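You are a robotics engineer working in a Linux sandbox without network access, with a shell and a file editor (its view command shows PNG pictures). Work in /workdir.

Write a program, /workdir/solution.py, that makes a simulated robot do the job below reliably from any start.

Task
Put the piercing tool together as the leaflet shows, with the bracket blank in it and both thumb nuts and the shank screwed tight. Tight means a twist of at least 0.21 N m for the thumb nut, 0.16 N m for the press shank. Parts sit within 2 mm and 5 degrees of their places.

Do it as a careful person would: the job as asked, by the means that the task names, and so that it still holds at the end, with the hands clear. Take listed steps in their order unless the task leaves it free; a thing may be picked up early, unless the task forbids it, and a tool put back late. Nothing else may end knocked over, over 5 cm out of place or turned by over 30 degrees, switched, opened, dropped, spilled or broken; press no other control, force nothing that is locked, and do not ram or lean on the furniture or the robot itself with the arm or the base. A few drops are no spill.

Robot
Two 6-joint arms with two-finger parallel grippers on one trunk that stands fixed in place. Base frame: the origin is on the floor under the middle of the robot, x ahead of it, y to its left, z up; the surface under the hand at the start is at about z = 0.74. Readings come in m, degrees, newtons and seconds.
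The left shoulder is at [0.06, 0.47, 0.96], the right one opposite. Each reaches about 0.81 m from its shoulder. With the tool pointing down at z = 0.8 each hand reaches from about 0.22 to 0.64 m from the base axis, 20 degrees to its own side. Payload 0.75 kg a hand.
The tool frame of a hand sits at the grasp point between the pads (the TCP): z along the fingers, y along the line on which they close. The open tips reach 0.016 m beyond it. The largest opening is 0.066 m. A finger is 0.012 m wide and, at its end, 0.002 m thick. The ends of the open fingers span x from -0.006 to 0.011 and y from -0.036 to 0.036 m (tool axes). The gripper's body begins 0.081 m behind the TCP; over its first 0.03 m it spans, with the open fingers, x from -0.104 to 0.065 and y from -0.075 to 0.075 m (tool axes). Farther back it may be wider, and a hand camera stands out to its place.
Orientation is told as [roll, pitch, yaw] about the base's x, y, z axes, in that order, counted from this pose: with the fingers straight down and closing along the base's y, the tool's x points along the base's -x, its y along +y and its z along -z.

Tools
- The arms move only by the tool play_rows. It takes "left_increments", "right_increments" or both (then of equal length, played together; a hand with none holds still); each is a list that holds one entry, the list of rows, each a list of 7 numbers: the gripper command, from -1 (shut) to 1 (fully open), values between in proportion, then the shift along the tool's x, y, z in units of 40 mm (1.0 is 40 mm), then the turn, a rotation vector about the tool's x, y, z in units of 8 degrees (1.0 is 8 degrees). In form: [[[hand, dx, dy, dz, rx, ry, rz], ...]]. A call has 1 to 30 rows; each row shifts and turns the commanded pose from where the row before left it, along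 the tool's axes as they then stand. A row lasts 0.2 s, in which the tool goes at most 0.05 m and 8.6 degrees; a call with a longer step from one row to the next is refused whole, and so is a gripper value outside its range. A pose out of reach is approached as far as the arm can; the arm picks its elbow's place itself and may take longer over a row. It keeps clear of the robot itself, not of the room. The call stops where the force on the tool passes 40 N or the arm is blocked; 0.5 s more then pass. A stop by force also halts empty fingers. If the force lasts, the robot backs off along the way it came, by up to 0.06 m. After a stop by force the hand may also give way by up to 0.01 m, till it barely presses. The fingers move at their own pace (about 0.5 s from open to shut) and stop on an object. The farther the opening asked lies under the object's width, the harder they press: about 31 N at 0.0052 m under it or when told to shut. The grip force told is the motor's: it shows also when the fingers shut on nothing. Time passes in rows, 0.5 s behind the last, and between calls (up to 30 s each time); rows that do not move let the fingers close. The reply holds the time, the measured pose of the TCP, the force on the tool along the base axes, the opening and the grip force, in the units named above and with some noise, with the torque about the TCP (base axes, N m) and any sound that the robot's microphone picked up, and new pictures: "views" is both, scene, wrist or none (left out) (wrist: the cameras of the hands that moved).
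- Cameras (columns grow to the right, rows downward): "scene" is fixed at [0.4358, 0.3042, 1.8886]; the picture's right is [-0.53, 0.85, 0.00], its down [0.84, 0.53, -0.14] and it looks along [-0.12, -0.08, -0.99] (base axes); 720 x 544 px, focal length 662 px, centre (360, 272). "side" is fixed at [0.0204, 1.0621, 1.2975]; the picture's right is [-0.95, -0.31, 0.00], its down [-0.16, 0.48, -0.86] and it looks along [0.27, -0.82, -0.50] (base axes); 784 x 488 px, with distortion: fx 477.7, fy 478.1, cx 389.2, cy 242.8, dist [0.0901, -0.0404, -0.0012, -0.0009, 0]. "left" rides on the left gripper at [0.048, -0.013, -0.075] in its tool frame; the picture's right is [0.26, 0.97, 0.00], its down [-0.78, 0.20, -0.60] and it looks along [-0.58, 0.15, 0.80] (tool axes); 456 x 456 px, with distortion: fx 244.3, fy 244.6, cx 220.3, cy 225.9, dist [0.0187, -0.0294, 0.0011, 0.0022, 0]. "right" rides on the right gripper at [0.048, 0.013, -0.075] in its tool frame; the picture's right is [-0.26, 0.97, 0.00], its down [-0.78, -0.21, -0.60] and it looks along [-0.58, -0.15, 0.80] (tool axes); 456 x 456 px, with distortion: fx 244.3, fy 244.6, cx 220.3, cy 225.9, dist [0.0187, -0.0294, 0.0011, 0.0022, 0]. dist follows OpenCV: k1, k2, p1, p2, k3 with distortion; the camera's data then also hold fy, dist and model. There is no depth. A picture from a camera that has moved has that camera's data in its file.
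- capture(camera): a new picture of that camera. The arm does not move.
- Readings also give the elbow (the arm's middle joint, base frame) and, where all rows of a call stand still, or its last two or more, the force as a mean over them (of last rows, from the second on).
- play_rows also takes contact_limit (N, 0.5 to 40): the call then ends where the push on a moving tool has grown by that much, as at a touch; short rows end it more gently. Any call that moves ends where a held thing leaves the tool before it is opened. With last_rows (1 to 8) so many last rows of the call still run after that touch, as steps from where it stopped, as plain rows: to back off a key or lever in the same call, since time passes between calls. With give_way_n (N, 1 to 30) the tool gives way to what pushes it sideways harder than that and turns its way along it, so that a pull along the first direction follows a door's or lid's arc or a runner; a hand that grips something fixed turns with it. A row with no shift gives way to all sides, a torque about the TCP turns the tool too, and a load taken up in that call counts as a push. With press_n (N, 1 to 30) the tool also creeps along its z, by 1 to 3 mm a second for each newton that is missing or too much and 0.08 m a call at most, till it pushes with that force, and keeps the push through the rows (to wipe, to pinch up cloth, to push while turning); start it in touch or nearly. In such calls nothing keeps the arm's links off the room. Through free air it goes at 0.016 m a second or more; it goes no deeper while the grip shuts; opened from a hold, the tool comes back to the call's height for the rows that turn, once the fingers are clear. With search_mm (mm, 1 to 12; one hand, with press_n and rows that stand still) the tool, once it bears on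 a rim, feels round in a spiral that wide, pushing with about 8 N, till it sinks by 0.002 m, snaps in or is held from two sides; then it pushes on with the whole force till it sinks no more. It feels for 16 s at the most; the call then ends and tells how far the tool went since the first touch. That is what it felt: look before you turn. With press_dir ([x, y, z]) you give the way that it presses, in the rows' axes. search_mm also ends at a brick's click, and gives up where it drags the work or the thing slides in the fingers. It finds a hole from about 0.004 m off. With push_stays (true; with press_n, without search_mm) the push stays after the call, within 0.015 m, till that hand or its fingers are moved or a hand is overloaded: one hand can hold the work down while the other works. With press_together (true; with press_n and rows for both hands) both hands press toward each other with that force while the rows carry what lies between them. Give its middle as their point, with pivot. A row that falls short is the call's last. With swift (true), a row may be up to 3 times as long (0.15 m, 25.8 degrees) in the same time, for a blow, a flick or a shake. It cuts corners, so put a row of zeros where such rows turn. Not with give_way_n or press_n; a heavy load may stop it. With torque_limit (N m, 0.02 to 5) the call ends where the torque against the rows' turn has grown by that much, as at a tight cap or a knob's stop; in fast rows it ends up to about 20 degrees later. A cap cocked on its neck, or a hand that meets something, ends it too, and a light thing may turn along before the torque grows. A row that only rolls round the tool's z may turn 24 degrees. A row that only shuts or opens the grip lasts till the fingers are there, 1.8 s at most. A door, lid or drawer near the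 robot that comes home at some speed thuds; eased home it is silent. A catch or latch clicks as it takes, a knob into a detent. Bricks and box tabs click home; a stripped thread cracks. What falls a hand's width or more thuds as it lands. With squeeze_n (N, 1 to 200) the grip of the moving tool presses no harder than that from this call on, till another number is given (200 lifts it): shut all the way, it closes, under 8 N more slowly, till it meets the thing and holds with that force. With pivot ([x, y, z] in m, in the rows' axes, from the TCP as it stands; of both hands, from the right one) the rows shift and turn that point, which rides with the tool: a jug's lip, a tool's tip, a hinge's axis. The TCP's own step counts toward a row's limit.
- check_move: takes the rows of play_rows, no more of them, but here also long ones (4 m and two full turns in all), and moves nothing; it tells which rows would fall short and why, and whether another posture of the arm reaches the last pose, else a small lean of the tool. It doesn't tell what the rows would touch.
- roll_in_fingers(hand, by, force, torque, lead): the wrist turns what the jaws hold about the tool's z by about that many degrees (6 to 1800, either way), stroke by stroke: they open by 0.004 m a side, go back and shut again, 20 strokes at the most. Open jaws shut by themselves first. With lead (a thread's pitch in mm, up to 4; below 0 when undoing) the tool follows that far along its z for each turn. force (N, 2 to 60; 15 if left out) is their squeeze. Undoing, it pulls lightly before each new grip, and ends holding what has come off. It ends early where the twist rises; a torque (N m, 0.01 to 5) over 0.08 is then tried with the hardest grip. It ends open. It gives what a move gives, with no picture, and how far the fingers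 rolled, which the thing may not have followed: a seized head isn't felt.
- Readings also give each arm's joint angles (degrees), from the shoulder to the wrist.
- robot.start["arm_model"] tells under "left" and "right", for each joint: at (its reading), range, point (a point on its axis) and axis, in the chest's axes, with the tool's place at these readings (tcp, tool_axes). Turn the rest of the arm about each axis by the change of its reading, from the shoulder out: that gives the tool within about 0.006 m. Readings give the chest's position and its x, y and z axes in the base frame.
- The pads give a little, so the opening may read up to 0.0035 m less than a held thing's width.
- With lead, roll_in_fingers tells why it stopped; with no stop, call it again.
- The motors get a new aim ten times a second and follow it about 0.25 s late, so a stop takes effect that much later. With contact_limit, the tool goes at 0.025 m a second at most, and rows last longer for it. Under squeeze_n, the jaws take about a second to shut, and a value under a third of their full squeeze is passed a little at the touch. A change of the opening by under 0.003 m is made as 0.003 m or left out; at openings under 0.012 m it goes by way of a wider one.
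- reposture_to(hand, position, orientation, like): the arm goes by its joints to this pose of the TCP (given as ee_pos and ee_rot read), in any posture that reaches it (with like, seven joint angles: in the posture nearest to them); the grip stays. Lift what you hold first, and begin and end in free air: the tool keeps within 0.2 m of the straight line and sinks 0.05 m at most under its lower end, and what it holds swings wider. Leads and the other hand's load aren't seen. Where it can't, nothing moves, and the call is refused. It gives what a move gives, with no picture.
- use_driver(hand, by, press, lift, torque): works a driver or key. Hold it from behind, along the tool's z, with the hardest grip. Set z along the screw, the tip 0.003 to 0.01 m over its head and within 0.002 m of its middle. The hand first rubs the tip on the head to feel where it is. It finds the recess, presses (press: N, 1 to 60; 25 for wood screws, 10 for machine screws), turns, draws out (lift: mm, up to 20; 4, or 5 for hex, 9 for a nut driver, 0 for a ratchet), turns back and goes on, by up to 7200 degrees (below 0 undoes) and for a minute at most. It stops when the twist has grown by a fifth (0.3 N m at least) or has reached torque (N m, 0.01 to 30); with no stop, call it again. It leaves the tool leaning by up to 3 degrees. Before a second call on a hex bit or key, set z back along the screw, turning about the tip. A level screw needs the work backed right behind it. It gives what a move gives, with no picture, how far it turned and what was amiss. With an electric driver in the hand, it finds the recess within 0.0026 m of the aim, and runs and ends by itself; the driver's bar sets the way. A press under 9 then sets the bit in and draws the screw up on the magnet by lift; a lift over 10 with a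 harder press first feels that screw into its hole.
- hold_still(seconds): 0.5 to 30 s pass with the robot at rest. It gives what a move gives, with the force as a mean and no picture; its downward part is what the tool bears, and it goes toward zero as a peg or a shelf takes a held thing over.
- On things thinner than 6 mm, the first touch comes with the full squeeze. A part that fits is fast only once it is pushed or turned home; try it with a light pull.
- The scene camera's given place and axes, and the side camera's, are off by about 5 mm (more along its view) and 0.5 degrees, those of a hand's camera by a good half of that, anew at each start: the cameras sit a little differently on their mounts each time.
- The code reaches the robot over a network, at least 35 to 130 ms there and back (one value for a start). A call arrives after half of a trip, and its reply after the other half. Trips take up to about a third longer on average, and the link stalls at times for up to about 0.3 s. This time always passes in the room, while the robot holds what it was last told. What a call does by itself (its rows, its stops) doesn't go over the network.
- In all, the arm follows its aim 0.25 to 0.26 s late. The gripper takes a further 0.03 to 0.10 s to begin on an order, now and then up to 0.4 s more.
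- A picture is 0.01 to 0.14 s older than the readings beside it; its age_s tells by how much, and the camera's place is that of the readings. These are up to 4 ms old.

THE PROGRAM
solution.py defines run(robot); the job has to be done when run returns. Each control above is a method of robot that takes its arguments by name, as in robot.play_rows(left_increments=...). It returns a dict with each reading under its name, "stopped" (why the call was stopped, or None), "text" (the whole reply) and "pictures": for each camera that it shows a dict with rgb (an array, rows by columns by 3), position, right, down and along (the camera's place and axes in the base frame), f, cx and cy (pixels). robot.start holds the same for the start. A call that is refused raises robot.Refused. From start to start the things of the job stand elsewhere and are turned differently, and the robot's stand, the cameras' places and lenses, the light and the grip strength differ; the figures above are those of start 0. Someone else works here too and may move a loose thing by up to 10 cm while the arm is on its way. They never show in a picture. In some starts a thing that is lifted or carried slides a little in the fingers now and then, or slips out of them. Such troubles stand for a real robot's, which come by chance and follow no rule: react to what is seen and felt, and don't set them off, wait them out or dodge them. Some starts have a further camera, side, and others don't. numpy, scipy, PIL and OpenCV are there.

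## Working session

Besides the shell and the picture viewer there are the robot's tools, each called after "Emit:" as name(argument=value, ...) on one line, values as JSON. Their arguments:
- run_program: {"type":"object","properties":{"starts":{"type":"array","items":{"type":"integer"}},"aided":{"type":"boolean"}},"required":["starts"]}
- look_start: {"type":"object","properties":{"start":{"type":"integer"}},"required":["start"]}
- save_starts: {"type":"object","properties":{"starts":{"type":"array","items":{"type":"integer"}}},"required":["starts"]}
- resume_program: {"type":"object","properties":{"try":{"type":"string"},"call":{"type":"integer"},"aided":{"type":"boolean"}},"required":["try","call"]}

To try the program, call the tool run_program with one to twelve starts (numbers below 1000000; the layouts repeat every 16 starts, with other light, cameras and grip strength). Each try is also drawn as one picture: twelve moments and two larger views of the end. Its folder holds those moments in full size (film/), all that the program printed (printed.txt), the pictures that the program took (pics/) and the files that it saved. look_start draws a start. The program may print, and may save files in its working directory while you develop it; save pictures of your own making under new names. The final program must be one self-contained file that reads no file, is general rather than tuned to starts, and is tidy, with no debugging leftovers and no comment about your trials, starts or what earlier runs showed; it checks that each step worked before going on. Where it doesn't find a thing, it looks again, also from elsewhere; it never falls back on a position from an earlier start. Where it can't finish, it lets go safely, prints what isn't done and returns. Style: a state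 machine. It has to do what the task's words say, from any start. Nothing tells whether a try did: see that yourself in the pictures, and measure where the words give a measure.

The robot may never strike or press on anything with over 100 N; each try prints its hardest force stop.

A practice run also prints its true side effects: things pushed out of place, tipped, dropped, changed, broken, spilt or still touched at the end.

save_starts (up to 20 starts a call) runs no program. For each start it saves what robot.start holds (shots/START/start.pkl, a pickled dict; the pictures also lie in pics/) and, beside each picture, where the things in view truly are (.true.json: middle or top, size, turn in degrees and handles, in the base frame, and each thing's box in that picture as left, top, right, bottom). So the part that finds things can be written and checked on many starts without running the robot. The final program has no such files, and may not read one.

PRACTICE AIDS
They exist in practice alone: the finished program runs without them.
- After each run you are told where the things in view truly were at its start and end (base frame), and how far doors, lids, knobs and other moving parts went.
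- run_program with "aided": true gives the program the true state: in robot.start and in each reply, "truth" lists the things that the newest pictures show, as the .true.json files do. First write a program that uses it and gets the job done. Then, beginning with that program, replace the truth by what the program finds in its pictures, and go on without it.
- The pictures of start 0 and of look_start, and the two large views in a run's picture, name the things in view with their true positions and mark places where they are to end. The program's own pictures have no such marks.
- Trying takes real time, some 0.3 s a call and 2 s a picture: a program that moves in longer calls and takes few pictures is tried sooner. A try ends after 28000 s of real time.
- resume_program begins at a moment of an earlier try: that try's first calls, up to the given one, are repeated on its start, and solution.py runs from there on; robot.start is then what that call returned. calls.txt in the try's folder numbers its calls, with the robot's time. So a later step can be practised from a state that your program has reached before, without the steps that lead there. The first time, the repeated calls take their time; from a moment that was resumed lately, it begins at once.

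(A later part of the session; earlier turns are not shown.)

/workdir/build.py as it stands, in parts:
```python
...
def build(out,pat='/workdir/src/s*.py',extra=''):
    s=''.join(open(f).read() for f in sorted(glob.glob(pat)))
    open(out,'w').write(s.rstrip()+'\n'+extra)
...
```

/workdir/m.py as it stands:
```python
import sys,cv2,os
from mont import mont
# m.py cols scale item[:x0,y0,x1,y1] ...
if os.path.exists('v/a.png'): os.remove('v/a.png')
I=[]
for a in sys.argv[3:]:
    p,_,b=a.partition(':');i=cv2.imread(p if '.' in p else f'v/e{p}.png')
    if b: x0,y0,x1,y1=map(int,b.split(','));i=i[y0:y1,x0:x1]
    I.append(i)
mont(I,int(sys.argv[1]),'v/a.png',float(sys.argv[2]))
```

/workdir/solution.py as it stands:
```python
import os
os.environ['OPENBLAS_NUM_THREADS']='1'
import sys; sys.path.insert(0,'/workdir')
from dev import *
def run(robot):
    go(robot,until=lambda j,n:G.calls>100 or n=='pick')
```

```bash
cd /workdir; cat src/s50_table.py; grep -v "  move\|grip " runs/074_start170/log.txt | cut -c1-260 | head -70
```

```text
# ------------------------------------------------------------------ finding things on the table

CELL = 2 * MM
SMALL = 40 * MM  # a part's radius
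MAP_CORNER, MAP_SIZE = np.array([-0.1, -0.9]), (560, 950)  # rows run along x, columns along y
MAP_POINTS = np.dstack([*np.meshgrid(*[c + CELL * np.arange(n) for c, n in zip(MAP_CORNER, MAP_SIZE)], indexing="ij"),
                        np.full(MAP_SIZE, TABLE)]).astype(np.float32)


def disc(radius):
    size = 2 * int(round(radius / CELL)) + 1
    return cv2.getStructuringElement(cv2.MORPH_ELLIPSE, (size, size))


def fill_hull(image, cells, value=1):
    """Fills the convex hull of (row, column) points, given with fractions."""
    hull = cv2.convexHull(np.round(np.clip(cells[:, ::-1], -8000, 8000) * 16).astype(np.int32))
    cv2.fillConvexPoly(image, hull, value, cv2.LINE_8, 4)


def patches(mask):
    """The area (cells) and the middle of each patch of the mask, the largest first."""
    _, _, stats, middles = cv2.connectedComponentsWithStats(mask)
    found = [(area, np.append(MAP_CORNER + CELL * middle[::-1], TABLE)) for area, middle in zip(stats[1:, cv2.CC_STAT_AREA], middles[1:])]
    return sorted(found, key=lambda patch: -patch[0])


def ramp(values, low, high):
    return np.clip((values - low) / (high - low), 0, 1).astype(np.float32)


class Find:
    """A kind of thing that may rest at a place, with how well its silhouette explains what is seen there."""

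    def __init__(self, kind, rest, place, gain, likeness):
        self.kind, self.rest, self.place, self.gain, self.likeness = kind, rest, place, gain, likeness
        self.pose = rest.at(*place)


class TableView:
    """A picture laid out on the table's plane, with a measure of what is not bare wood."""

    def __init__(self, picture, camera, screens):
        self.eye = camera[:3, 3]
        seen = carry(inverse(camera), MAP_POINTS)
        pixels = picture.project(seen)
        sharp = (np.linalg.norm(seen, axis=2) * np.sqrt(np.linalg.norm(seen, axis=2) / (self.eye[2] - TABLE))
                 < 3.4 * MM * picture.focal[0])
        self.known = picture.covers(pixels) & (seen[..., 2] > 0.02) & sharp
        for shape, T, margin in screens:
            self.known &= ~self.silhouette(shape, T, margin)
        self.in_sight = self.known.copy()
        logs = self.logs = np.log(picture.sample(cv2.GaussianBlur(picture.rgb, (0, 0), 0.8), pixels) + 8)
        warmth, greenness = logs[..., 0] - logs[..., 2], 2 * logs[..., 1] - logs[..., 0] - logs[..., 2]
        x, y = MAP_POINTS[..., 0], MAP_POINTS[..., 1]
        middle = self.known & (x > 0.2) & (x < 0.75) & (y > -0.4) & (y < 0.7)
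        if middle.sum() < 500:
            middle = np.ones(MAP_SIZE, bool)
        wood = middle & (warmth > np.percentile(warmth[middle], 80) - 0.15)
        warmth, greenness = warmth - np.median(warmth[wood]), greenness - np.median(greenness[wood])
        self.wood = self._largest_areas(self.known & (np.abs(warmth) < 0.12) & (np.abs(greenness) < 0.09))
        top = np.zeros(MAP_SIZE, np.uint8)
        if self.wood.any():
            fill_hull(top, np.argwhere(self.wood & ~ndimage.binary_erosion(self.wood)))
        self.top = top > 0
        self.known &= cv2.erode(top, disc(4 * MM)) > 0
        light, weight = logs.mean(2), self.wood.astype(np.float32)
        near = [cv2.blur(m, (17, 17)) + 0.01 * cv2.blur(m, (81, 81)) for m in (light * weight, weight)]
        self.light = light - near[0] / np.maximum(near[1], 1e-6)
        glare = ramp(logs[..., 0], np.log(235), np.log(255))
        brass, red = ramp(greenness + 0.12 * glare, 0.09, 0.22), ramp(-greenness, 0.25, 0.5)
        self.matter = np.max([ramp(-warmth, 0.07, 0.27), ramp(-self.light, 0.35, 0.7), ramp(self.light, 0.2, 0.45), brass, red], 0)
        blinding = ramp(logs.min(2), np.log(205), np.log(240))  # either metal may mirror the lamp
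        self.colours = {"brass": np.maximum(brass, blinding), "yellow": brass, "red": red,
                        "steel": np.clip(self.matter - brass - red, 0, 1), "orange": ramp(warmth, 0.05, 0.12) * (1 - brass) * (1 - red)}

    @staticmethod
    def _largest_areas(mask):
        _, labels, stats, _ = cv2.connectedComponentsWithStats(cv2.morphologyEx(mask.astype(np.uint8), cv2.MORPH_OPEN, disc(4 * MM)))
        return (labels > 0) & (stats[labels, cv2.CC_STAT_AREA] * CELL ** 2 > 0.004)

    def _cast(self, shape, T):
        """For each solid, the cells on which its corners fall as seen from the eye."""
        for corners, _ in shape.solids:
            points = carry(T, corners)
            stretch = (self.eye[2] - TABLE) / np.maximum(self.eye[2] - points[:, 2:], 4 * MM)
            yield (self.eye[:2] + (points[:, :2] - self.eye[:2]) * stretch - MAP_CORNER) / CELL

    def silhouette(self, shape, T, margin=0.0):
        mask = np.zeros(MAP_SIZE, np.uint8)
        for cells in self._cast(shape, T):
            fill_hull(mask, cells)
        return (cv2.dilate(mask, disc(margin)) if margin else mask) > 0

    def _template(self, shape, T):
        """The softened silhouette with a border, and the cell at which it begins."""
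        solids = list(self._cast(shape, T))
        cells = np.vstack(solids)
        low = np.maximum(np.floor(cells.min(0)).astype(int) - 5, -200)
        size = np.minimum(np.ceil(cells.max(0)).astype(int) + 6, np.array(MAP_SIZE) + 200) - low
        fine = 3 if size.max() < 150 else 1
        mask = np.zeros(np.maximum(size, 1) * fine, np.float32)
        for cells in solids:
            fill_hull(mask, (cells - low + 0.5) * fine - 0.5)
        mask = cv2.resize(mask, None, fx=1 / fine, fy=1 / fine, interpolation=cv2.INTER_AREA)
        return cv2.GaussianBlur(mask, (0, 0), 0.6), low

    @staticmethod
    def _window(image, low, size):
        return cv2.warpAffine(image, np.array([[1.0, 0, -low[1]], [0, 1.0, -low[0]]]), (int(size[1]), int(size[0])),
                              flags=cv2.INTER_NEAREST)

    def match(self, kind, rest, place, reach, yaws, free):
        """The best place for kind within reach of place, judged on the free cells; None if nothing there is like it."""
        weight = free.astype(np.float32)
        matter = (self.colours["orange"] if kind.colour == "orange" else self.matter) * weight
        least_seen, slack, best = 0.12 if kind is LEAFLET else 0.62, np.ceil(np.ones(2) * reach / CELL).astype(int), None
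        for yaw in yaws:
            template, low = self._template(kind.shape, rest.at(place[0], place[1], yaw))
            window = low - slack, np.array(template.shape) + 2 * slack
            overlap = cv2.matchTemplate(self._window(matter, *window), template, cv2.TM_CCORR)
            energy = np.maximum(cv2.matchTemplate(self._window(weight, *window), template ** 2, cv2.TM_CCORR), 1e-3)
            seen = energy / max((template ** 2).sum(), 1e-3)
            gain = np.where(seen > least_seen, overlap ** 2 / energy * (1 if kind is LEAFLET else np.sqrt(seen)), 0)
            step = np.array(np.unravel_index(gain.argmax(), gain.shape))
            if gain.max() > (best[0] if best else 0):
                best = gain.max(), yaw, step - slack, template, low, overlap[tuple(step)], energy[tuple(step)]
        if best is None:
            return None
        gain, yaw, step, template, low, overlap, energy = best
        around = self._window(matter, low + step, template.shape) * cv2.dilate((template > 0.5).astype(np.uint8), disc(8 * MM))
        likeness = overlap / np.sqrt(energy * (around ** 2).sum() + 1e-6)
        share, yellow = ((self._window(self.colours[name] * weight, low + step, template.shape) * template).sum() / overlap
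                         for name in (kind.colour, "yellow"))
        if overlap < (0.4 if energy < 250 else 0.6) * energy or likeness < 0.72:
            return None
        if share < (0.2 if kind.colour == "brass" else 0.4) or (kind.colour == "steel" and kind is not LEAFLET and yellow > 0.15):
            return None
        return Find(kind, rest, (*(np.array(place[:2]) + step * CELL), yaw), gain * rest.odds, likeness)

    def match_all_ways(self, kind, rest, place, reach, free):
        stride = np.clip(4 * MM / kind.shape.radius, 4 * DEG, 12 * DEG)
        yaws = np.arange(-125, -54, 5) * DEG if kind is LEAFLET else np.arange(0, rest.period + 1e-6, stride)
        find = self.match(kind, rest, place, reach, yaws, free)
        for _ in range(2):
            if find:
                yaws = find.place[2] + (np.linspace(-1, 1, 7) * stride if rest.period else np.zeros(1))
                find = self.match(kind, rest, find.place, 0.15 * kind.shape.radius + 4 * MM, yaws, free)
        return find

    def search(self, kinds, free):
        """What rests on the free cells: of the kinds, those that explain the patches there best."""
        finds, free, tried = [], free.copy(), {}
        for _ in range(3):
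            rivals = []
            for colour in sorted({kind.colour for kind in kinds}):
                patches = cv2.morphologyEx(((self.colours[colour] > 0.4) & free).astype(np.uint8), cv2.MORPH_CLOSE, disc(2 * MM))
                for column, row, columns, rows, area in cv2.connectedComponentsWithStats(patches)[2][1:]:
                    key = colour, column, row, columns, rows, area
                    if area >= 14 and key not in tried:
                        tried[key] = self._explain([k for k in kinds if k.colour == colour], key, free)
                        rivals += tried[key]
            for find in sorted(rivals, key=lambda rival: -rival.gain):
                cells = self.silhouette(find.kind.shape, find.pose)
                if find.kind is LEAFLET:
                    fits = all(other.kind is not LEAFLET for other in finds)
                else:
                    fits = (free & cells).sum() > 0.7 * (self.known & cells).sum() and (
                        find.kind.shape.radius > SMALL or self.shows(find.kind.shape, find.pose, 0.55 if find.likeness > 0.9 else 0.85))
                if fits:
                    finds.append(find)
                    free &= ~self.silhouette(find.kind.shape, find.pose, 12 * MM if find.kind is LEAFLET else 4 * MM)
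        return finds

    def _explain(self, kinds, patch, free):
        _, column, row, columns, rows, area = patch
        middle = MAP_CORNER + CELL * np.array([row + rows / 2, column + columns / 2])
        finds = []
        for kind in kinds:
            for rest in [rest for rest in kind.rests if rest.odds]:
                height = carry(rest.pose, kind.shape.middle)[2] * (kind is not LEAFLET)
                place = middle + (self.eye[:2] - middle) * min(height / (self.eye[2] - TABLE), 0.8)
                size = self._template(kind.shape, rest.at(*place, -90 * DEG))[0].sum()
                if (0.1 if kind is LEAFLET else 0.3) * size < area < 14 * size:
                    reach = CELL * np.array([rows, columns]) / 2 + 0.25 * kind.shape.radius
                    finds.append(self.match_all_ways(kind, rest, place, reach, free))
        return [find for find in finds if find]

    def shows(self, shape, T, share=0.85):
        """Whether that share of a thing there, with the table round it, would be in plain view."""
        cells = self.silhouette(shape, T, 6 * MM)
        return (cells & self.known).sum() > share * cells.sum()

    def bare(self, shape, T, reach):
        """Whether nothing within reach of there fills such a thing's silhouette."""
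        template, low = self._template(shape, T)
        slack = int(reach / CELL)
        matter = np.maximum(self.matter, self.colours["orange"])
        window = self._window(np.where(self.known, matter, np.float32(0.5)), low - slack, np.array(template.shape) + 2 * slack)
        return cv2.matchTemplate(window, template, cv2.TM_CCORR).max() < 0.3 * (template ** 2).sum()

    def likeness(self, image, shape, T):
        """How well the silhouette matches the image, from 0 to 1, and the pose near T at which it does so best."""
        template, low = self._template(shape, T)
        slack = 1 + int(0.15 * shape.radius / CELL)
        window = self._window(image, low - slack, np.array(template.shape) + 2 * slack)
        match = cv2.matchTemplate(window, template, cv2.TM_CCORR) / np.sqrt((template ** 2).sum() * (window ** 2).sum() + 1e-6)
        step = np.array(np.unravel_index(match.argmax(), match.shape)) - slack
        return match.max(), shifted(T, np.append(step * CELL, 0))

    def lightness(self, shape, T):
        cells = self.silhouette(shape, T) & self.known
        return float(np.median(self.light[cells])) if cells.any() else 0.0


[0 0s] STATE find_base die plate cpu 1
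[6 14s]    see6 base True 0.85 n1055 d1.4 [-0.7 12.3  4.2  0.1  0.3 -0.4]
[6 14s]    see6 base False 0.32 n1257 d1.6 [-10.3  12.9  -0.1  -0.1   0.   -2.5]
[6 14s]    survey6 6.8s + base(388,63,-90) punch plate(390,268,7) die plate(220,312,76) die spring(290,333) blank(459,438,-172) die spring(314,534) nut(232,-89) spacer(224,50) spacer(223,551) die bush(271,186) die bush(659,34) shank/(540,-32,33) die plate(631,
[8 26s]    see8 base True 0.87 n425 d2.7 [10.2 -8.2  2.   0.5  1.   3.8]
[8 26s]    see8 bracket blank True 0.85 n262 d2.0 [ 0.7 -2.5 -4.6 -0.7  0.5  0.1]
[8 26s]    survey8 0.3s +  - 
[10 31s]    see10 base True 0.84 n884 d0.6 [ 1.9  1.6 -1.2 -0.  -0.  -0.1]
[10 31s]    see10 die bush False 0.31 n70 d3.3 [-15.1  -5.4  -0.2  -0.    0.   -0.5]
[10 31s]    survey10 0.5s + die bush/(404,-131,-90) - 
[14 46s]    see14 base True 0.92 n638 d2.3 [13.3 11.1  6.6  0.4 -2.3 -0.7]
[14 46s]    see14 thumb nut True 0.89 n119 d1.0 [ 0.4  3.8 -0.1 -0.  -0.  -0. ]
[14 46s]    survey14 9.2s + die plate(567,-123,116) shank/(575,-246,76) block(386,-168,93) shank/(526,30,111) nut(266,-315) punch(456,105) shank/(448,-174,-3) punch/(296,-161,-103) shank/(535,-145,-20) punch/(587,-298,-120) shank/(580,-220,-104) - 
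[16 60s]    see16 base True 0.89 n308 d2.5 [-6.5 -4.   2.9  0.1 -0.   0.5]
[16 60s]    survey16 2.2s + top plate(550,-324,76) shank/(439,-347,-48) blank(582,-514,148) die bush/(518,-494,-4) - 
[20 73s]    see20 base True 0.97 n69 d0.5 [-1.3 -0.3 -0.2  0.   0.2 -0.1]
[20 73s]    see20 die plate True 0.80 n883 d3.6 [ 4.2 13.  -3.7  0.5  0.1 -0.4]
[20 73s]    see20 die spring True 0.93 n115 d1.1 [ 2.5  0.9 -0.1  0.1 -0.3 -0. ]
[20 73s]    survey20 2.7s + shank/(527,225,-140) shank/(567,223,85) - 
[22 82s]    survey22 0.6s +  - 
[22 82s] STATE calibrate die plate cpu 26
[27 98s]    see27 base True 0.84 n1766 d2.4 [ 0.1  4.7  2.2  0.5 -0.5 -0. ]
[29 103s]    see29 base True 0.89 n1484 d2.8 [ 1.5  1.9  1.   0.2 -0.6 -0.4]
[33 115s]    see33 base True 0.90 n1778 d1.4 [ 0.6  0.2 -0.1 -0.  -0.4  0. ]
[38 134s]    see38 base True 0.89 n1515 d1.9 [ 0.3  2.1  0.9  0.5  0.  -0.2]
[40 140s]    see40 base True 0.86 n1469 d1.0 [ 0.9  1.  -0.   0.  -0.1 -0.1]
[43 149s]    see43 base True 0.87 n2416 d1.4 [ 0.7  1.4 -0.4  0.3 -0.2 -0. ]
[43 149s] STATE take_stock die plate cpu 29
[47 159s]    see47 base True 0.85 n1054 d0.6 [ 0.1  0.5  0.1  0.  -0.   0. ]
[47 159s]    survey47 3.8s + top plate(549,43,83) punch plate(391,265,5) die plate(579,220,3) die plate(224,316,76) shank/(592,9,-12) die spring(294,332) blank(464,433,-172) die spring(320,530) nut(231,-87) spacer(225,52) spacer(230,548) die bush(272,184) blan
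[49 171s]    see49 base True 0.85 n1333 d2.1 [-0.6 -0.5 -1.1  0.1 -0.2 -0.2]
[49 171s]    survey49 4.6s + block(383,-172,90) die plate(581,-151,172) punch plate(567,-219,89) shank/(438,-353,-48) nut(259,-319) punch/(450,-186,-30) punch/(292,-165,-105) - 
[51 179s]    survey51 0.8s + die plate(541,-361,75) - 
[53 184s]    survey53 0.3s +  - 
[57 196s]    survey57 0.3s +  - 
[59 199s]    survey59 0.3s +  - 
[61 204s]    survey61 0.2s +  - 
[61 204s] STATE choose die plate cpu 42
[64 208s]    survey64 0.5s +  - 
[64 208s]    plan die plate(579,220,3) left lean 20 cost 2.2 stop None
[64 208s]    plan die plate(224,316,76) left OTHER lean 0 cost 4.0 stop None
[64 208s]    plan die plate(581,-151,172) right lean 32 cost 12.7 stop (0, array([281.,  64.,  90.]))
[64 208s]    plan die plate(541,-361,75) right lean -3 cost 6.4 stop (0, array([281.,  -2.,  90.]))
[64 208s] STATE pick die plate cpu 45
```

```bash
cd /workdir; ls runs/074_start170/pics runs/074_start170/w | tr '\n' ' '; sed -n '/def leaflet_shape/,/^def /p' src/s25_parts.py; cat t_find.py | head -60; ls shots | wc -l; ls shots | sort -n | tr '\n' ' '; P=runs/074_start170/w; python m.py 4 0.42 $(for n in 8 10 14 16 20 22 27 29 33 38 40 43; do echo $P/o$n.jpg; done)
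```

```text
runs/074_start170/pics: 000_left.json 000_left.png 000_right.json 000_right.png 000_scene.json 000_scene.png 000_side.json 000_side.png 008_scene.json 008_scene.png 011_left.json 011_left.png 013_left.json 013_left.png 020_right.json 020_right.png 023_right.json 023_right.png 029_left.json 029_left.png 032_left.json 032_left.png 039_right.json 039_right.png 042_right.json 042_right.png 046_right.json 046_right.png 047_right.json 047_right.png 054_left.json 054_left.png 056_left.json 056_left.png 061_left.json 061_left.png 066_scene.json 066_scene.png 069_right.json 069_right.png 071_right.json 071_right.png 074_right.json 074_right.png 079_left.json 079_left.png 081_left.json 081_left.png 084_left.json 084_left.png 087_scene.json 087_scene.png  runs/074_start170/w: c0_find_base.pk c22_calibrate.pk c43_take_stock.pk c61_choose.pk c64_pick.pk o10.jpg o14.jpg o16.jpg o20.jpg o22.jpg o27.jpg o29.jpg o33.jpg o38.jpg o40.jpg o43.jpg o47.jpg o49.jpg o51.jpg o53.jpg o57.jpg o59.jpg o6.jpg o61.jpg o64.jpg o8.jpg v10.pk v14.pk v16.pk v20.pk v22.pk v27.pk v29.pk v33.pk v38.pk v40.pk v43.pk v47.pk v49.pk v51.pk v53.pk v57.pk v59.pk v6.pk v61.pk v64.pk v8.pk def leaflet_shape():
    board = np.array([(-210, -72, 1), (210, -72, 1), (210, 45, 287), (-210, 45, 287)], float)
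    return Shape(8).loop(board).solid(np.vstack([board, board + [0, 4, 0]])).solid(
        [(x, y, z) for x in (-200, 200) for y, z in ((-66, 0), (72, 0), (10, 190))])


def finger_shape(opening):
import build; build.build('core.py')
from core import *
import pickle,sys,json,glob,time
from mont import mont
class R: pass
def truth(s):
    T={}
    for f in glob.glob(f'shots/{s}/pics/*.true.json'):
        for x in json.load(open(f))['things']: T[(x['name'],tuple(x['centre']))]=x
    return list(T.values())
def draw(V,finds):
    a=(V.matter*V.known*200+~V.known*60).astype(np.uint8);a=np.dstack([a]*3)
    for f in finds:
        c=cv2.findContours(V.silhouette(f.kind.shape,f.pose).astype(np.uint8),cv2.RETR_EXTERNAL,cv2.CHAIN_APPROX_NONE)[0];cv2.drawContours(a,c,-1,(0,0,255),1)
    a=np.ascontiguousarray(a[::-1,::-1])
    for f in finds:
        r,c=np.array(MAP_SIZE)-(np.array(f.place[:2])-MAP_CORNER)/CELL;cv2.putText(a,f.kind.name.split()[-1][:3]+f.kind.name[:1]+str(f.kind.rests.index(f.rest)),(int(c)+6,int(r)-6),0,.4,(0,255,0),1)
    return a[70:450,100:780]
if __name__=='__main__':
  I=[]
  for s in map(int,sys.argv[1:]):
    d=pickle.load(open(f'shots/{s}/start.pkl','rb'));P=Picture(d['pictures']['scene']);r=R();r.start=d;t0=time.process_time()
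    sc=[(TRUNK,np.eye(4),8*MM)]+[(arm_shape(h,Arm(r,h).joints),np.eye(4),8*MM) for h in SIDES]
    V=TableView(P,P.told_pose,sc);F=V.search(KINDS,V.known);T=truth(s);out=[];used=set()
    for f in F:
        c=carry(f.pose,f.kind.shape.middle);k=min(range(len(T)),key=lambda i:length(c[:2]-T[i]['centre'][:2]));e=length(c[:2]-T[k]['centre'][:2])
        if f.kind in(BASE,BLOCK,LEAFLET): out.append(f'{f.kind.name[:6]}({f.place[0]:.3f},{f.place[1]:.3f},{f.place[2]/DEG:.0f})');continue
        if 'plate' in f.kind.name and f.kind is not DIE_PLATE: out.append(f"{T[k]['name'][:3]}:{V.lightness(f.kind.shape,f.pose):.2f}");used.add(k);continue
        if e>.03 or T[k]['name']!=f.kind.name or f.kind.rests.index(f.rest)!=(f.kind in(PUNCH,SHANK)): out.append(f"!{f.kind.name}/{f.kind.rests.index(f.rest)}~{T[k]['name']}:{e*1e3:.0f}:{f.likeness:.2f}")
        used.add(k)
    print(s,'%.1fs'%(time.process_time()-t0),' '.join(out),'| missing',[T[k]['name'][-5:] for k in range(len(T)) if k not in used and T[k]['name']!='leaflet'],'far %.3f'%(MAP_POINTS[V.top][:,0].max()))
    I.append(draw(V,F))
  mont(I[:12],3,'v/a.png',.95)
16
0 1 2 3 4 5 6 7 8 9 10 11 12 13 14 15 
```

View /workdir/v/a.png

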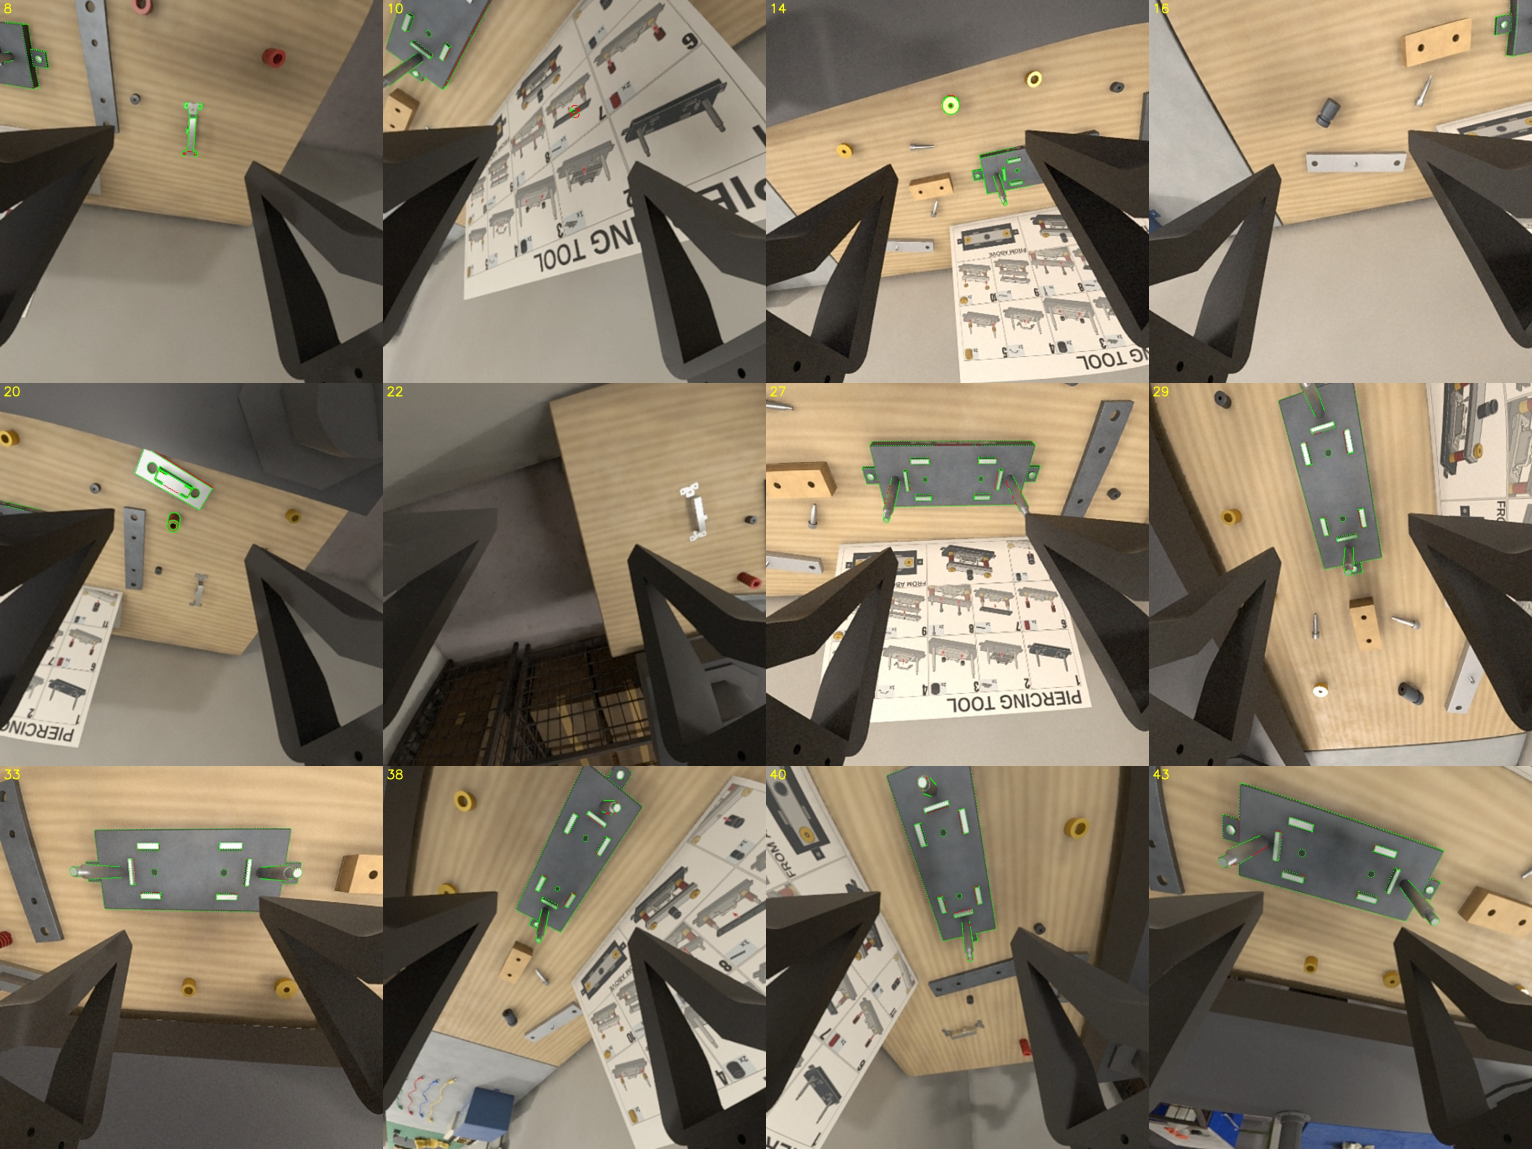

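```bash
cd /workdir && ls src && wc -l src/*.py && python -c "import build;build.build('/workdir/solution.py')" && wc -l solution.py && cat src/s50*.py
```

```text
s10_geometry.py
s20_shape.py
s25_parts.py
s27_kinds.py
s30_picture.py
s35_fit.py
s40_kinematics.py
s42_body.py
s44_belief.py
s45_arm.py
s47_hand.py
s50_table.py
s55_clear.py
s60_bench.py
s62_fallen.py
s65_plan.py
s70_moves.py
s80_job.py
   119 src/s10_geometry.py
   115 src/s20_shape.py
   105 src/s25_parts.py
   149 src/s27_kinds.py
    82 src/s30_picture.py
   102 src/s35_fit.py
    82 src/s40_kinematics.py
    17 src/s42_body.py
    93 src/s44_belief.py
   155 src/s45_arm.py
    90 src/s47_hand.py
   215 src/s50_table.py
    83 src/s55_clear.py
   286 src/s60_bench.py
    96 src/s62_fallen.py
   260 src/s65_plan.py
   212 src/s70_moves.py
   709 src/s80_job.py
  2970 total
2970 solution.py
# ------------------------------------------------------------------ finding things on the table

CELL = 2 * MM
SMALL = 40 * MM  # a part's radius
MAP_CORNER, MAP_SIZE = np.array([-0.1, -0.9]), (560, 950)  # rows run along x, columns along y
MAP_POINTS = np.dstack([*np.meshgrid(*[c + CELL * np.arange(n) for c, n in zip(MAP_CORNER, MAP_SIZE)], indexing="ij"),
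                        np.full(MAP_SIZE, TABLE)]).astype(np.float32)


def disc(radius):
    size = 2 * int(round(radius / CELL)) + 1
    return cv2.getStructuringElement(cv2.MORPH_ELLIPSE, (size, size))


def fill_hull(image, cells, value=1):
    """Fills the convex hull of (row, column) points, given with fractions."""
    hull = cv2.convexHull(np.round(np.clip(cells[:, ::-1], -8000, 8000) * 16).astype(np.int32))
    cv2.fillConvexPoly(image, hull, value, cv2.LINE_8, 4)


def patches(mask):
    """The area (cells) and the middle of each patch of the mask, the largest first."""
    _, _, stats, middles = cv2.connectedComponentsWithStats(mask)
    found = [(area, np.append(MAP_CORNER + CELL * middle[::-1], TABLE)) for area, middle in zip(stats[1:, cv2.CC_STAT_AREA], middles[1:])]
    return sorted(found, key=lambda patch: -patch[0])


def ramp(values, low, high):
    return np.clip((values - low) / (high - low), 0, 1).astype(np.float32)


class Find:
    """A kind of thing that may rest at a place, with how well its silhouette explains what is seen there."""

    def __init__(self, kind, rest, place, gain, likeness):
        self.kind, self.rest, self.place, self.gain, self.likeness = kind, rest, place, gain, likeness
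        self.pose = rest.at(*place)


class TableView:
    """A picture laid out on the table's plane, with a measure of what is not bare wood."""

    def __init__(self, picture, camera, screens):
        self.eye = camera[:3, 3]
        seen = carry(inverse(camera), MAP_POINTS)
        pixels = picture.project(seen)
        sharp = (np.linalg.norm(seen, axis=2) * np.sqrt(np.linalg.norm(seen, axis=2) / (self.eye[2] - TABLE))
                 < 3.4 * MM * picture.focal[0])
        self.known = picture.covers(pixels) & (seen[..., 2] > 0.02) & sharp
        for shape, T, margin in screens:
            self.known &= ~self.silhouette(shape, T, margin)
        self.in_sight = self.known.copy()
        logs = self.logs = np.log(picture.sample(cv2.GaussianBlur(picture.rgb, (0, 0), 0.8), pixels) + 8)
        warmth, greenness = logs[..., 0] - logs[..., 2], 2 * logs[..., 1] - logs[..., 0] - logs[..., 2]
        x, y = MAP_POINTS[..., 0], MAP_POINTS[..., 1]
        middle = self.known & (x > 0.2) & (x < 0.75) & (y > -0.4) & (y < 0.7)
        if middle.sum() < 500:
            middle = np.ones(MAP_SIZE, bool)
        wood = middle & (warmth > np.percentile(warmth[middle], 80) - 0.15)
        warmth, greenness = warmth - np.median(warmth[wood]), greenness - np.median(greenness[wood])
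        self.wood = self._largest_areas(self.known & (np.abs(warmth) < 0.12) & (np.abs(greenness) < 0.09))
        top = np.zeros(MAP_SIZE, np.uint8)
        if self.wood.any():
            fill_hull(top, np.argwhere(self.wood & ~ndimage.binary_erosion(self.wood)))
        self.top = top > 0
        self.known &= cv2.erode(top, disc(4 * MM)) > 0
        light, weight = logs.mean(2), self.wood.astype(np.float32)
        near = [cv2.blur(m, (17, 17)) + 0.01 * cv2.blur(m, (81, 81)) for m in (light * weight, weight)]
        self.light = light - near[0] / np.maximum(near[1], 1e-6)
        glare = ramp(logs[..., 0], np.log(235), np.log(255))
        brass, red = ramp(greenness + 0.12 * glare, 0.09, 0.22), ramp(-greenness, 0.25, 0.5)
        self.matter = np.max([ramp(-warmth, 0.07, 0.27), ramp(-self.light, 0.35, 0.7), ramp(self.light, 0.2, 0.45), brass, red], 0)
        blinding = ramp(logs.min(2), np.log(205), np.log(240))  # either metal may mirror the lamp
        self.colours = {"brass": np.maximum(brass, blinding), "yellow": brass, "red": red,
                        "steel": np.clip(self.matter - brass - red, 0, 1), "orange": ramp(warmth, 0.05, 0.12) * (1 - brass) * (1 - red)}

    @staticmethod
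    def _largest_areas(mask):
        _, labels, stats, _ = cv2.connectedComponentsWithStats(cv2.morphologyEx(mask.astype(np.uint8), cv2.MORPH_OPEN, disc(4 * MM)))
        return (labels > 0) & (stats[labels, cv2.CC_STAT_AREA] * CELL ** 2 > 0.004)

    def _cast(self, shape, T):
        """For each solid, the cells on which its corners fall as seen from the eye."""
        for corners, _ in shape.solids:
            points = carry(T, corners)
            stretch = (self.eye[2] - TABLE) / np.maximum(self.eye[2] - points[:, 2:], 4 * MM)
            yield (self.eye[:2] + (points[:, :2] - self.eye[:2]) * stretch - MAP_CORNER) / CELL

    def silhouette(self, shape, T, margin=0.0):
        mask = np.zeros(MAP_SIZE, np.uint8)
        for cells in self._cast(shape, T):
            fill_hull(mask, cells)
        return (cv2.dilate(mask, disc(margin)) if margin else mask) > 0

    def _template(self, shape, T):
        """The softened silhouette with a border, and the cell at which it begins."""
        solids = list(self._cast(shape, T))
        cells = np.vstack(solids)
        low = np.maximum(np.floor(cells.min(0)).astype(int) - 5, -200)
        size = np.minimum(np.ceil(cells.max(0)).astype(int) + 6, np.array(MAP_SIZE) + 200) - low
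        fine = 3 if size.max() < 150 else 1
        mask = np.zeros(np.maximum(size, 1) * fine, np.float32)
        for cells in solids:
            fill_hull(mask, (cells - low + 0.5) * fine - 0.5)
        mask = cv2.resize(mask, None, fx=1 / fine, fy=1 / fine, interpolation=cv2.INTER_AREA)
        return cv2.GaussianBlur(mask, (0, 0), 0.6), low

    @staticmethod
    def _window(image, low, size):
        return cv2.warpAffine(image, np.array([[1.0, 0, -low[1]], [0, 1.0, -low[0]]]), (int(size[1]), int(size[0])),
                              flags=cv2.INTER_NEAREST)

    def match(self, kind, rest, place, reach, yaws, free):
        """The best place for kind within reach of place, judged on the free cells; None if nothing there is like it."""
        weight = free.astype(np.float32)
        matter = (self.colours["orange"] if kind.colour == "orange" else self.matter) * weight
        least_seen, slack, best = 0.12 if kind is LEAFLET else 0.62, np.ceil(np.ones(2) * reach / CELL).astype(int), None
        for yaw in yaws:
            template, low = self._template(kind.shape, rest.at(place[0], place[1], yaw))
            window = low - slack, np.array(template.shape) + 2 * slack
            overlap = cv2.matchTemplate(self._window(matter, *window), template, cv2.TM_CCORR)
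            energy = np.maximum(cv2.matchTemplate(self._window(weight, *window), template ** 2, cv2.TM_CCORR), 1e-3)
            seen = energy / max((template ** 2).sum(), 1e-3)
            gain = np.where(seen > least_seen, overlap ** 2 / energy * (1 if kind is LEAFLET else np.sqrt(seen)), 0)
            step = np.array(np.unravel_index(gain.argmax(), gain.shape))
            if gain.max() > (best[0] if best else 0):
                best = gain.max(), yaw, step - slack, template, low, overlap[tuple(step)], energy[tuple(step)]
        if best is None:
            return None
        gain, yaw, step, template, low, overlap, energy = best
        around = self._window(matter, low + step, template.shape) * cv2.dilate((template > 0.5).astype(np.uint8), disc(8 * MM))
        likeness = overlap / np.sqrt(energy * (around ** 2).sum() + 1e-6)
        share, yellow = ((self._window(self.colours[name] * weight, low + step, template.shape) * template).sum() / overlap
                         for name in (kind.colour, "yellow"))
        if overlap < (0.4 if energy < 250 else 0.6) * energy or likeness < 0.72:
            return None
        if share < (0.2 if kind.colour == "brass" else 0.4) or (kind.colour == "steel" and kind is not LEAFLET and yellow > 0.15):
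            return None
        return Find(kind, rest, (*(np.array(place[:2]) + step * CELL), yaw), gain * rest.odds, likeness)

    def match_all_ways(self, kind, rest, place, reach, free):
        stride = np.clip(4 * MM / kind.shape.radius, 4 * DEG, 12 * DEG)
        yaws = np.arange(-125, -54, 5) * DEG if kind is LEAFLET else np.arange(0, rest.period + 1e-6, stride)
        find = self.match(kind, rest, place, reach, yaws, free)
        for _ in range(2):
            if find:
                yaws = find.place[2] + (np.linspace(-1, 1, 7) * stride if rest.period else np.zeros(1))
                find = self.match(kind, rest, find.place, 0.15 * kind.shape.radius + 4 * MM, yaws, free)
        return find

    def search(self, kinds, free):
        """What rests on the free cells: of the kinds, those that explain the patches there best."""
        finds, free, tried = [], free.copy(), {}
        for _ in range(3):
            rivals = []
            for colour in sorted({kind.colour for kind in kinds}):
                patches = cv2.morphologyEx(((self.colours[colour] > 0.4) & free).astype(np.uint8), cv2.MORPH_CLOSE, disc(2 * MM))
                for column, row, columns, rows, area in cv2.connectedComponentsWithStats(patches)[2][1:]:
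                    key = colour, column, row, columns, rows, area
                    if area >= 14 and key not in tried:
                        tried[key] = self._explain([k for k in kinds if k.colour == colour], key, free)
                        rivals += tried[key]
            for find in sorted(rivals, key=lambda rival: -rival.gain):
                cells = self.silhouette(find.kind.shape, find.pose)
                if find.kind is LEAFLET:
                    fits = all(other.kind is not LEAFLET for other in finds)
                else:
                    fits = (free & cells).sum() > 0.7 * (self.known & cells).sum() and (
                        find.kind.shape.radius > SMALL or self.shows(find.kind.shape, find.pose, 0.55 if find.likeness > 0.9 else 0.85))
                if fits:
                    finds.append(find)
                    free &= ~self.silhouette(find.kind.shape, find.pose, 12 * MM if find.kind is LEAFLET else 4 * MM)
        return finds

    def _explain(self, kinds, patch, free):
        _, column, row, columns, rows, area = patch
        middle = MAP_CORNER + CELL * np.array([row + rows / 2, column + columns / 2])
        finds = []
        for kind in kinds:
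            for rest in [rest for rest in kind.rests if rest.odds]:
                height = carry(rest.pose, kind.shape.middle)[2] * (kind is not LEAFLET)
                place = middle + (self.eye[:2] - middle) * min(height / (self.eye[2] - TABLE), 0.8)
                size = self._template(kind.shape, rest.at(*place, -90 * DEG))[0].sum()
                if (0.1 if kind is LEAFLET else 0.3) * size < area < 14 * size:
                    reach = CELL * np.array([rows, columns]) / 2 + 0.25 * kind.shape.radius
                    finds.append(self.match_all_ways(kind, rest, place, reach, free))
        return [find for find in finds if find]

    def shows(self, shape, T, share=0.85):
        """Whether that share of a thing there, with the table round it, would be in plain view."""
        cells = self.silhouette(shape, T, 6 * MM)
        return (cells & self.known).sum() > share * cells.sum()

    def bare(self, shape, T, reach):
        """Whether nothing within reach of there fills such a thing's silhouette."""
        template, low = self._template(shape, T)
        slack = int(reach / CELL)
        matter = np.maximum(self.matter, self.colours["orange"])
        window = self._window(np.where(self.known, matter, np.float32(0.5)), low - slack, np.array(template.shape) + 2 * slack)
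        return cv2.matchTemplate(window, template, cv2.TM_CCORR).max() < 0.3 * (template ** 2).sum()

    def likeness(self, image, shape, T):
        """How well the silhouette matches the image, from 0 to 1, and the pose near T at which it does so best."""
        template, low = self._template(shape, T)
        slack = 1 + int(0.15 * shape.radius / CELL)
        window = self._window(image, low - slack, np.array(template.shape) + 2 * slack)
        match = cv2.matchTemplate(window, template, cv2.TM_CCORR) / np.sqrt((template ** 2).sum() * (window ** 2).sum() + 1e-6)
        step = np.array(np.unravel_index(match.argmax(), match.shape)) - slack
        return match.max(), shifted(T, np.append(step * CELL, 0))

    def lightness(self, shape, T):
        cells = self.silhouette(shape, T) & self.known
        return float(np.median(self.light[cells])) if cells.any() else 0.0
```

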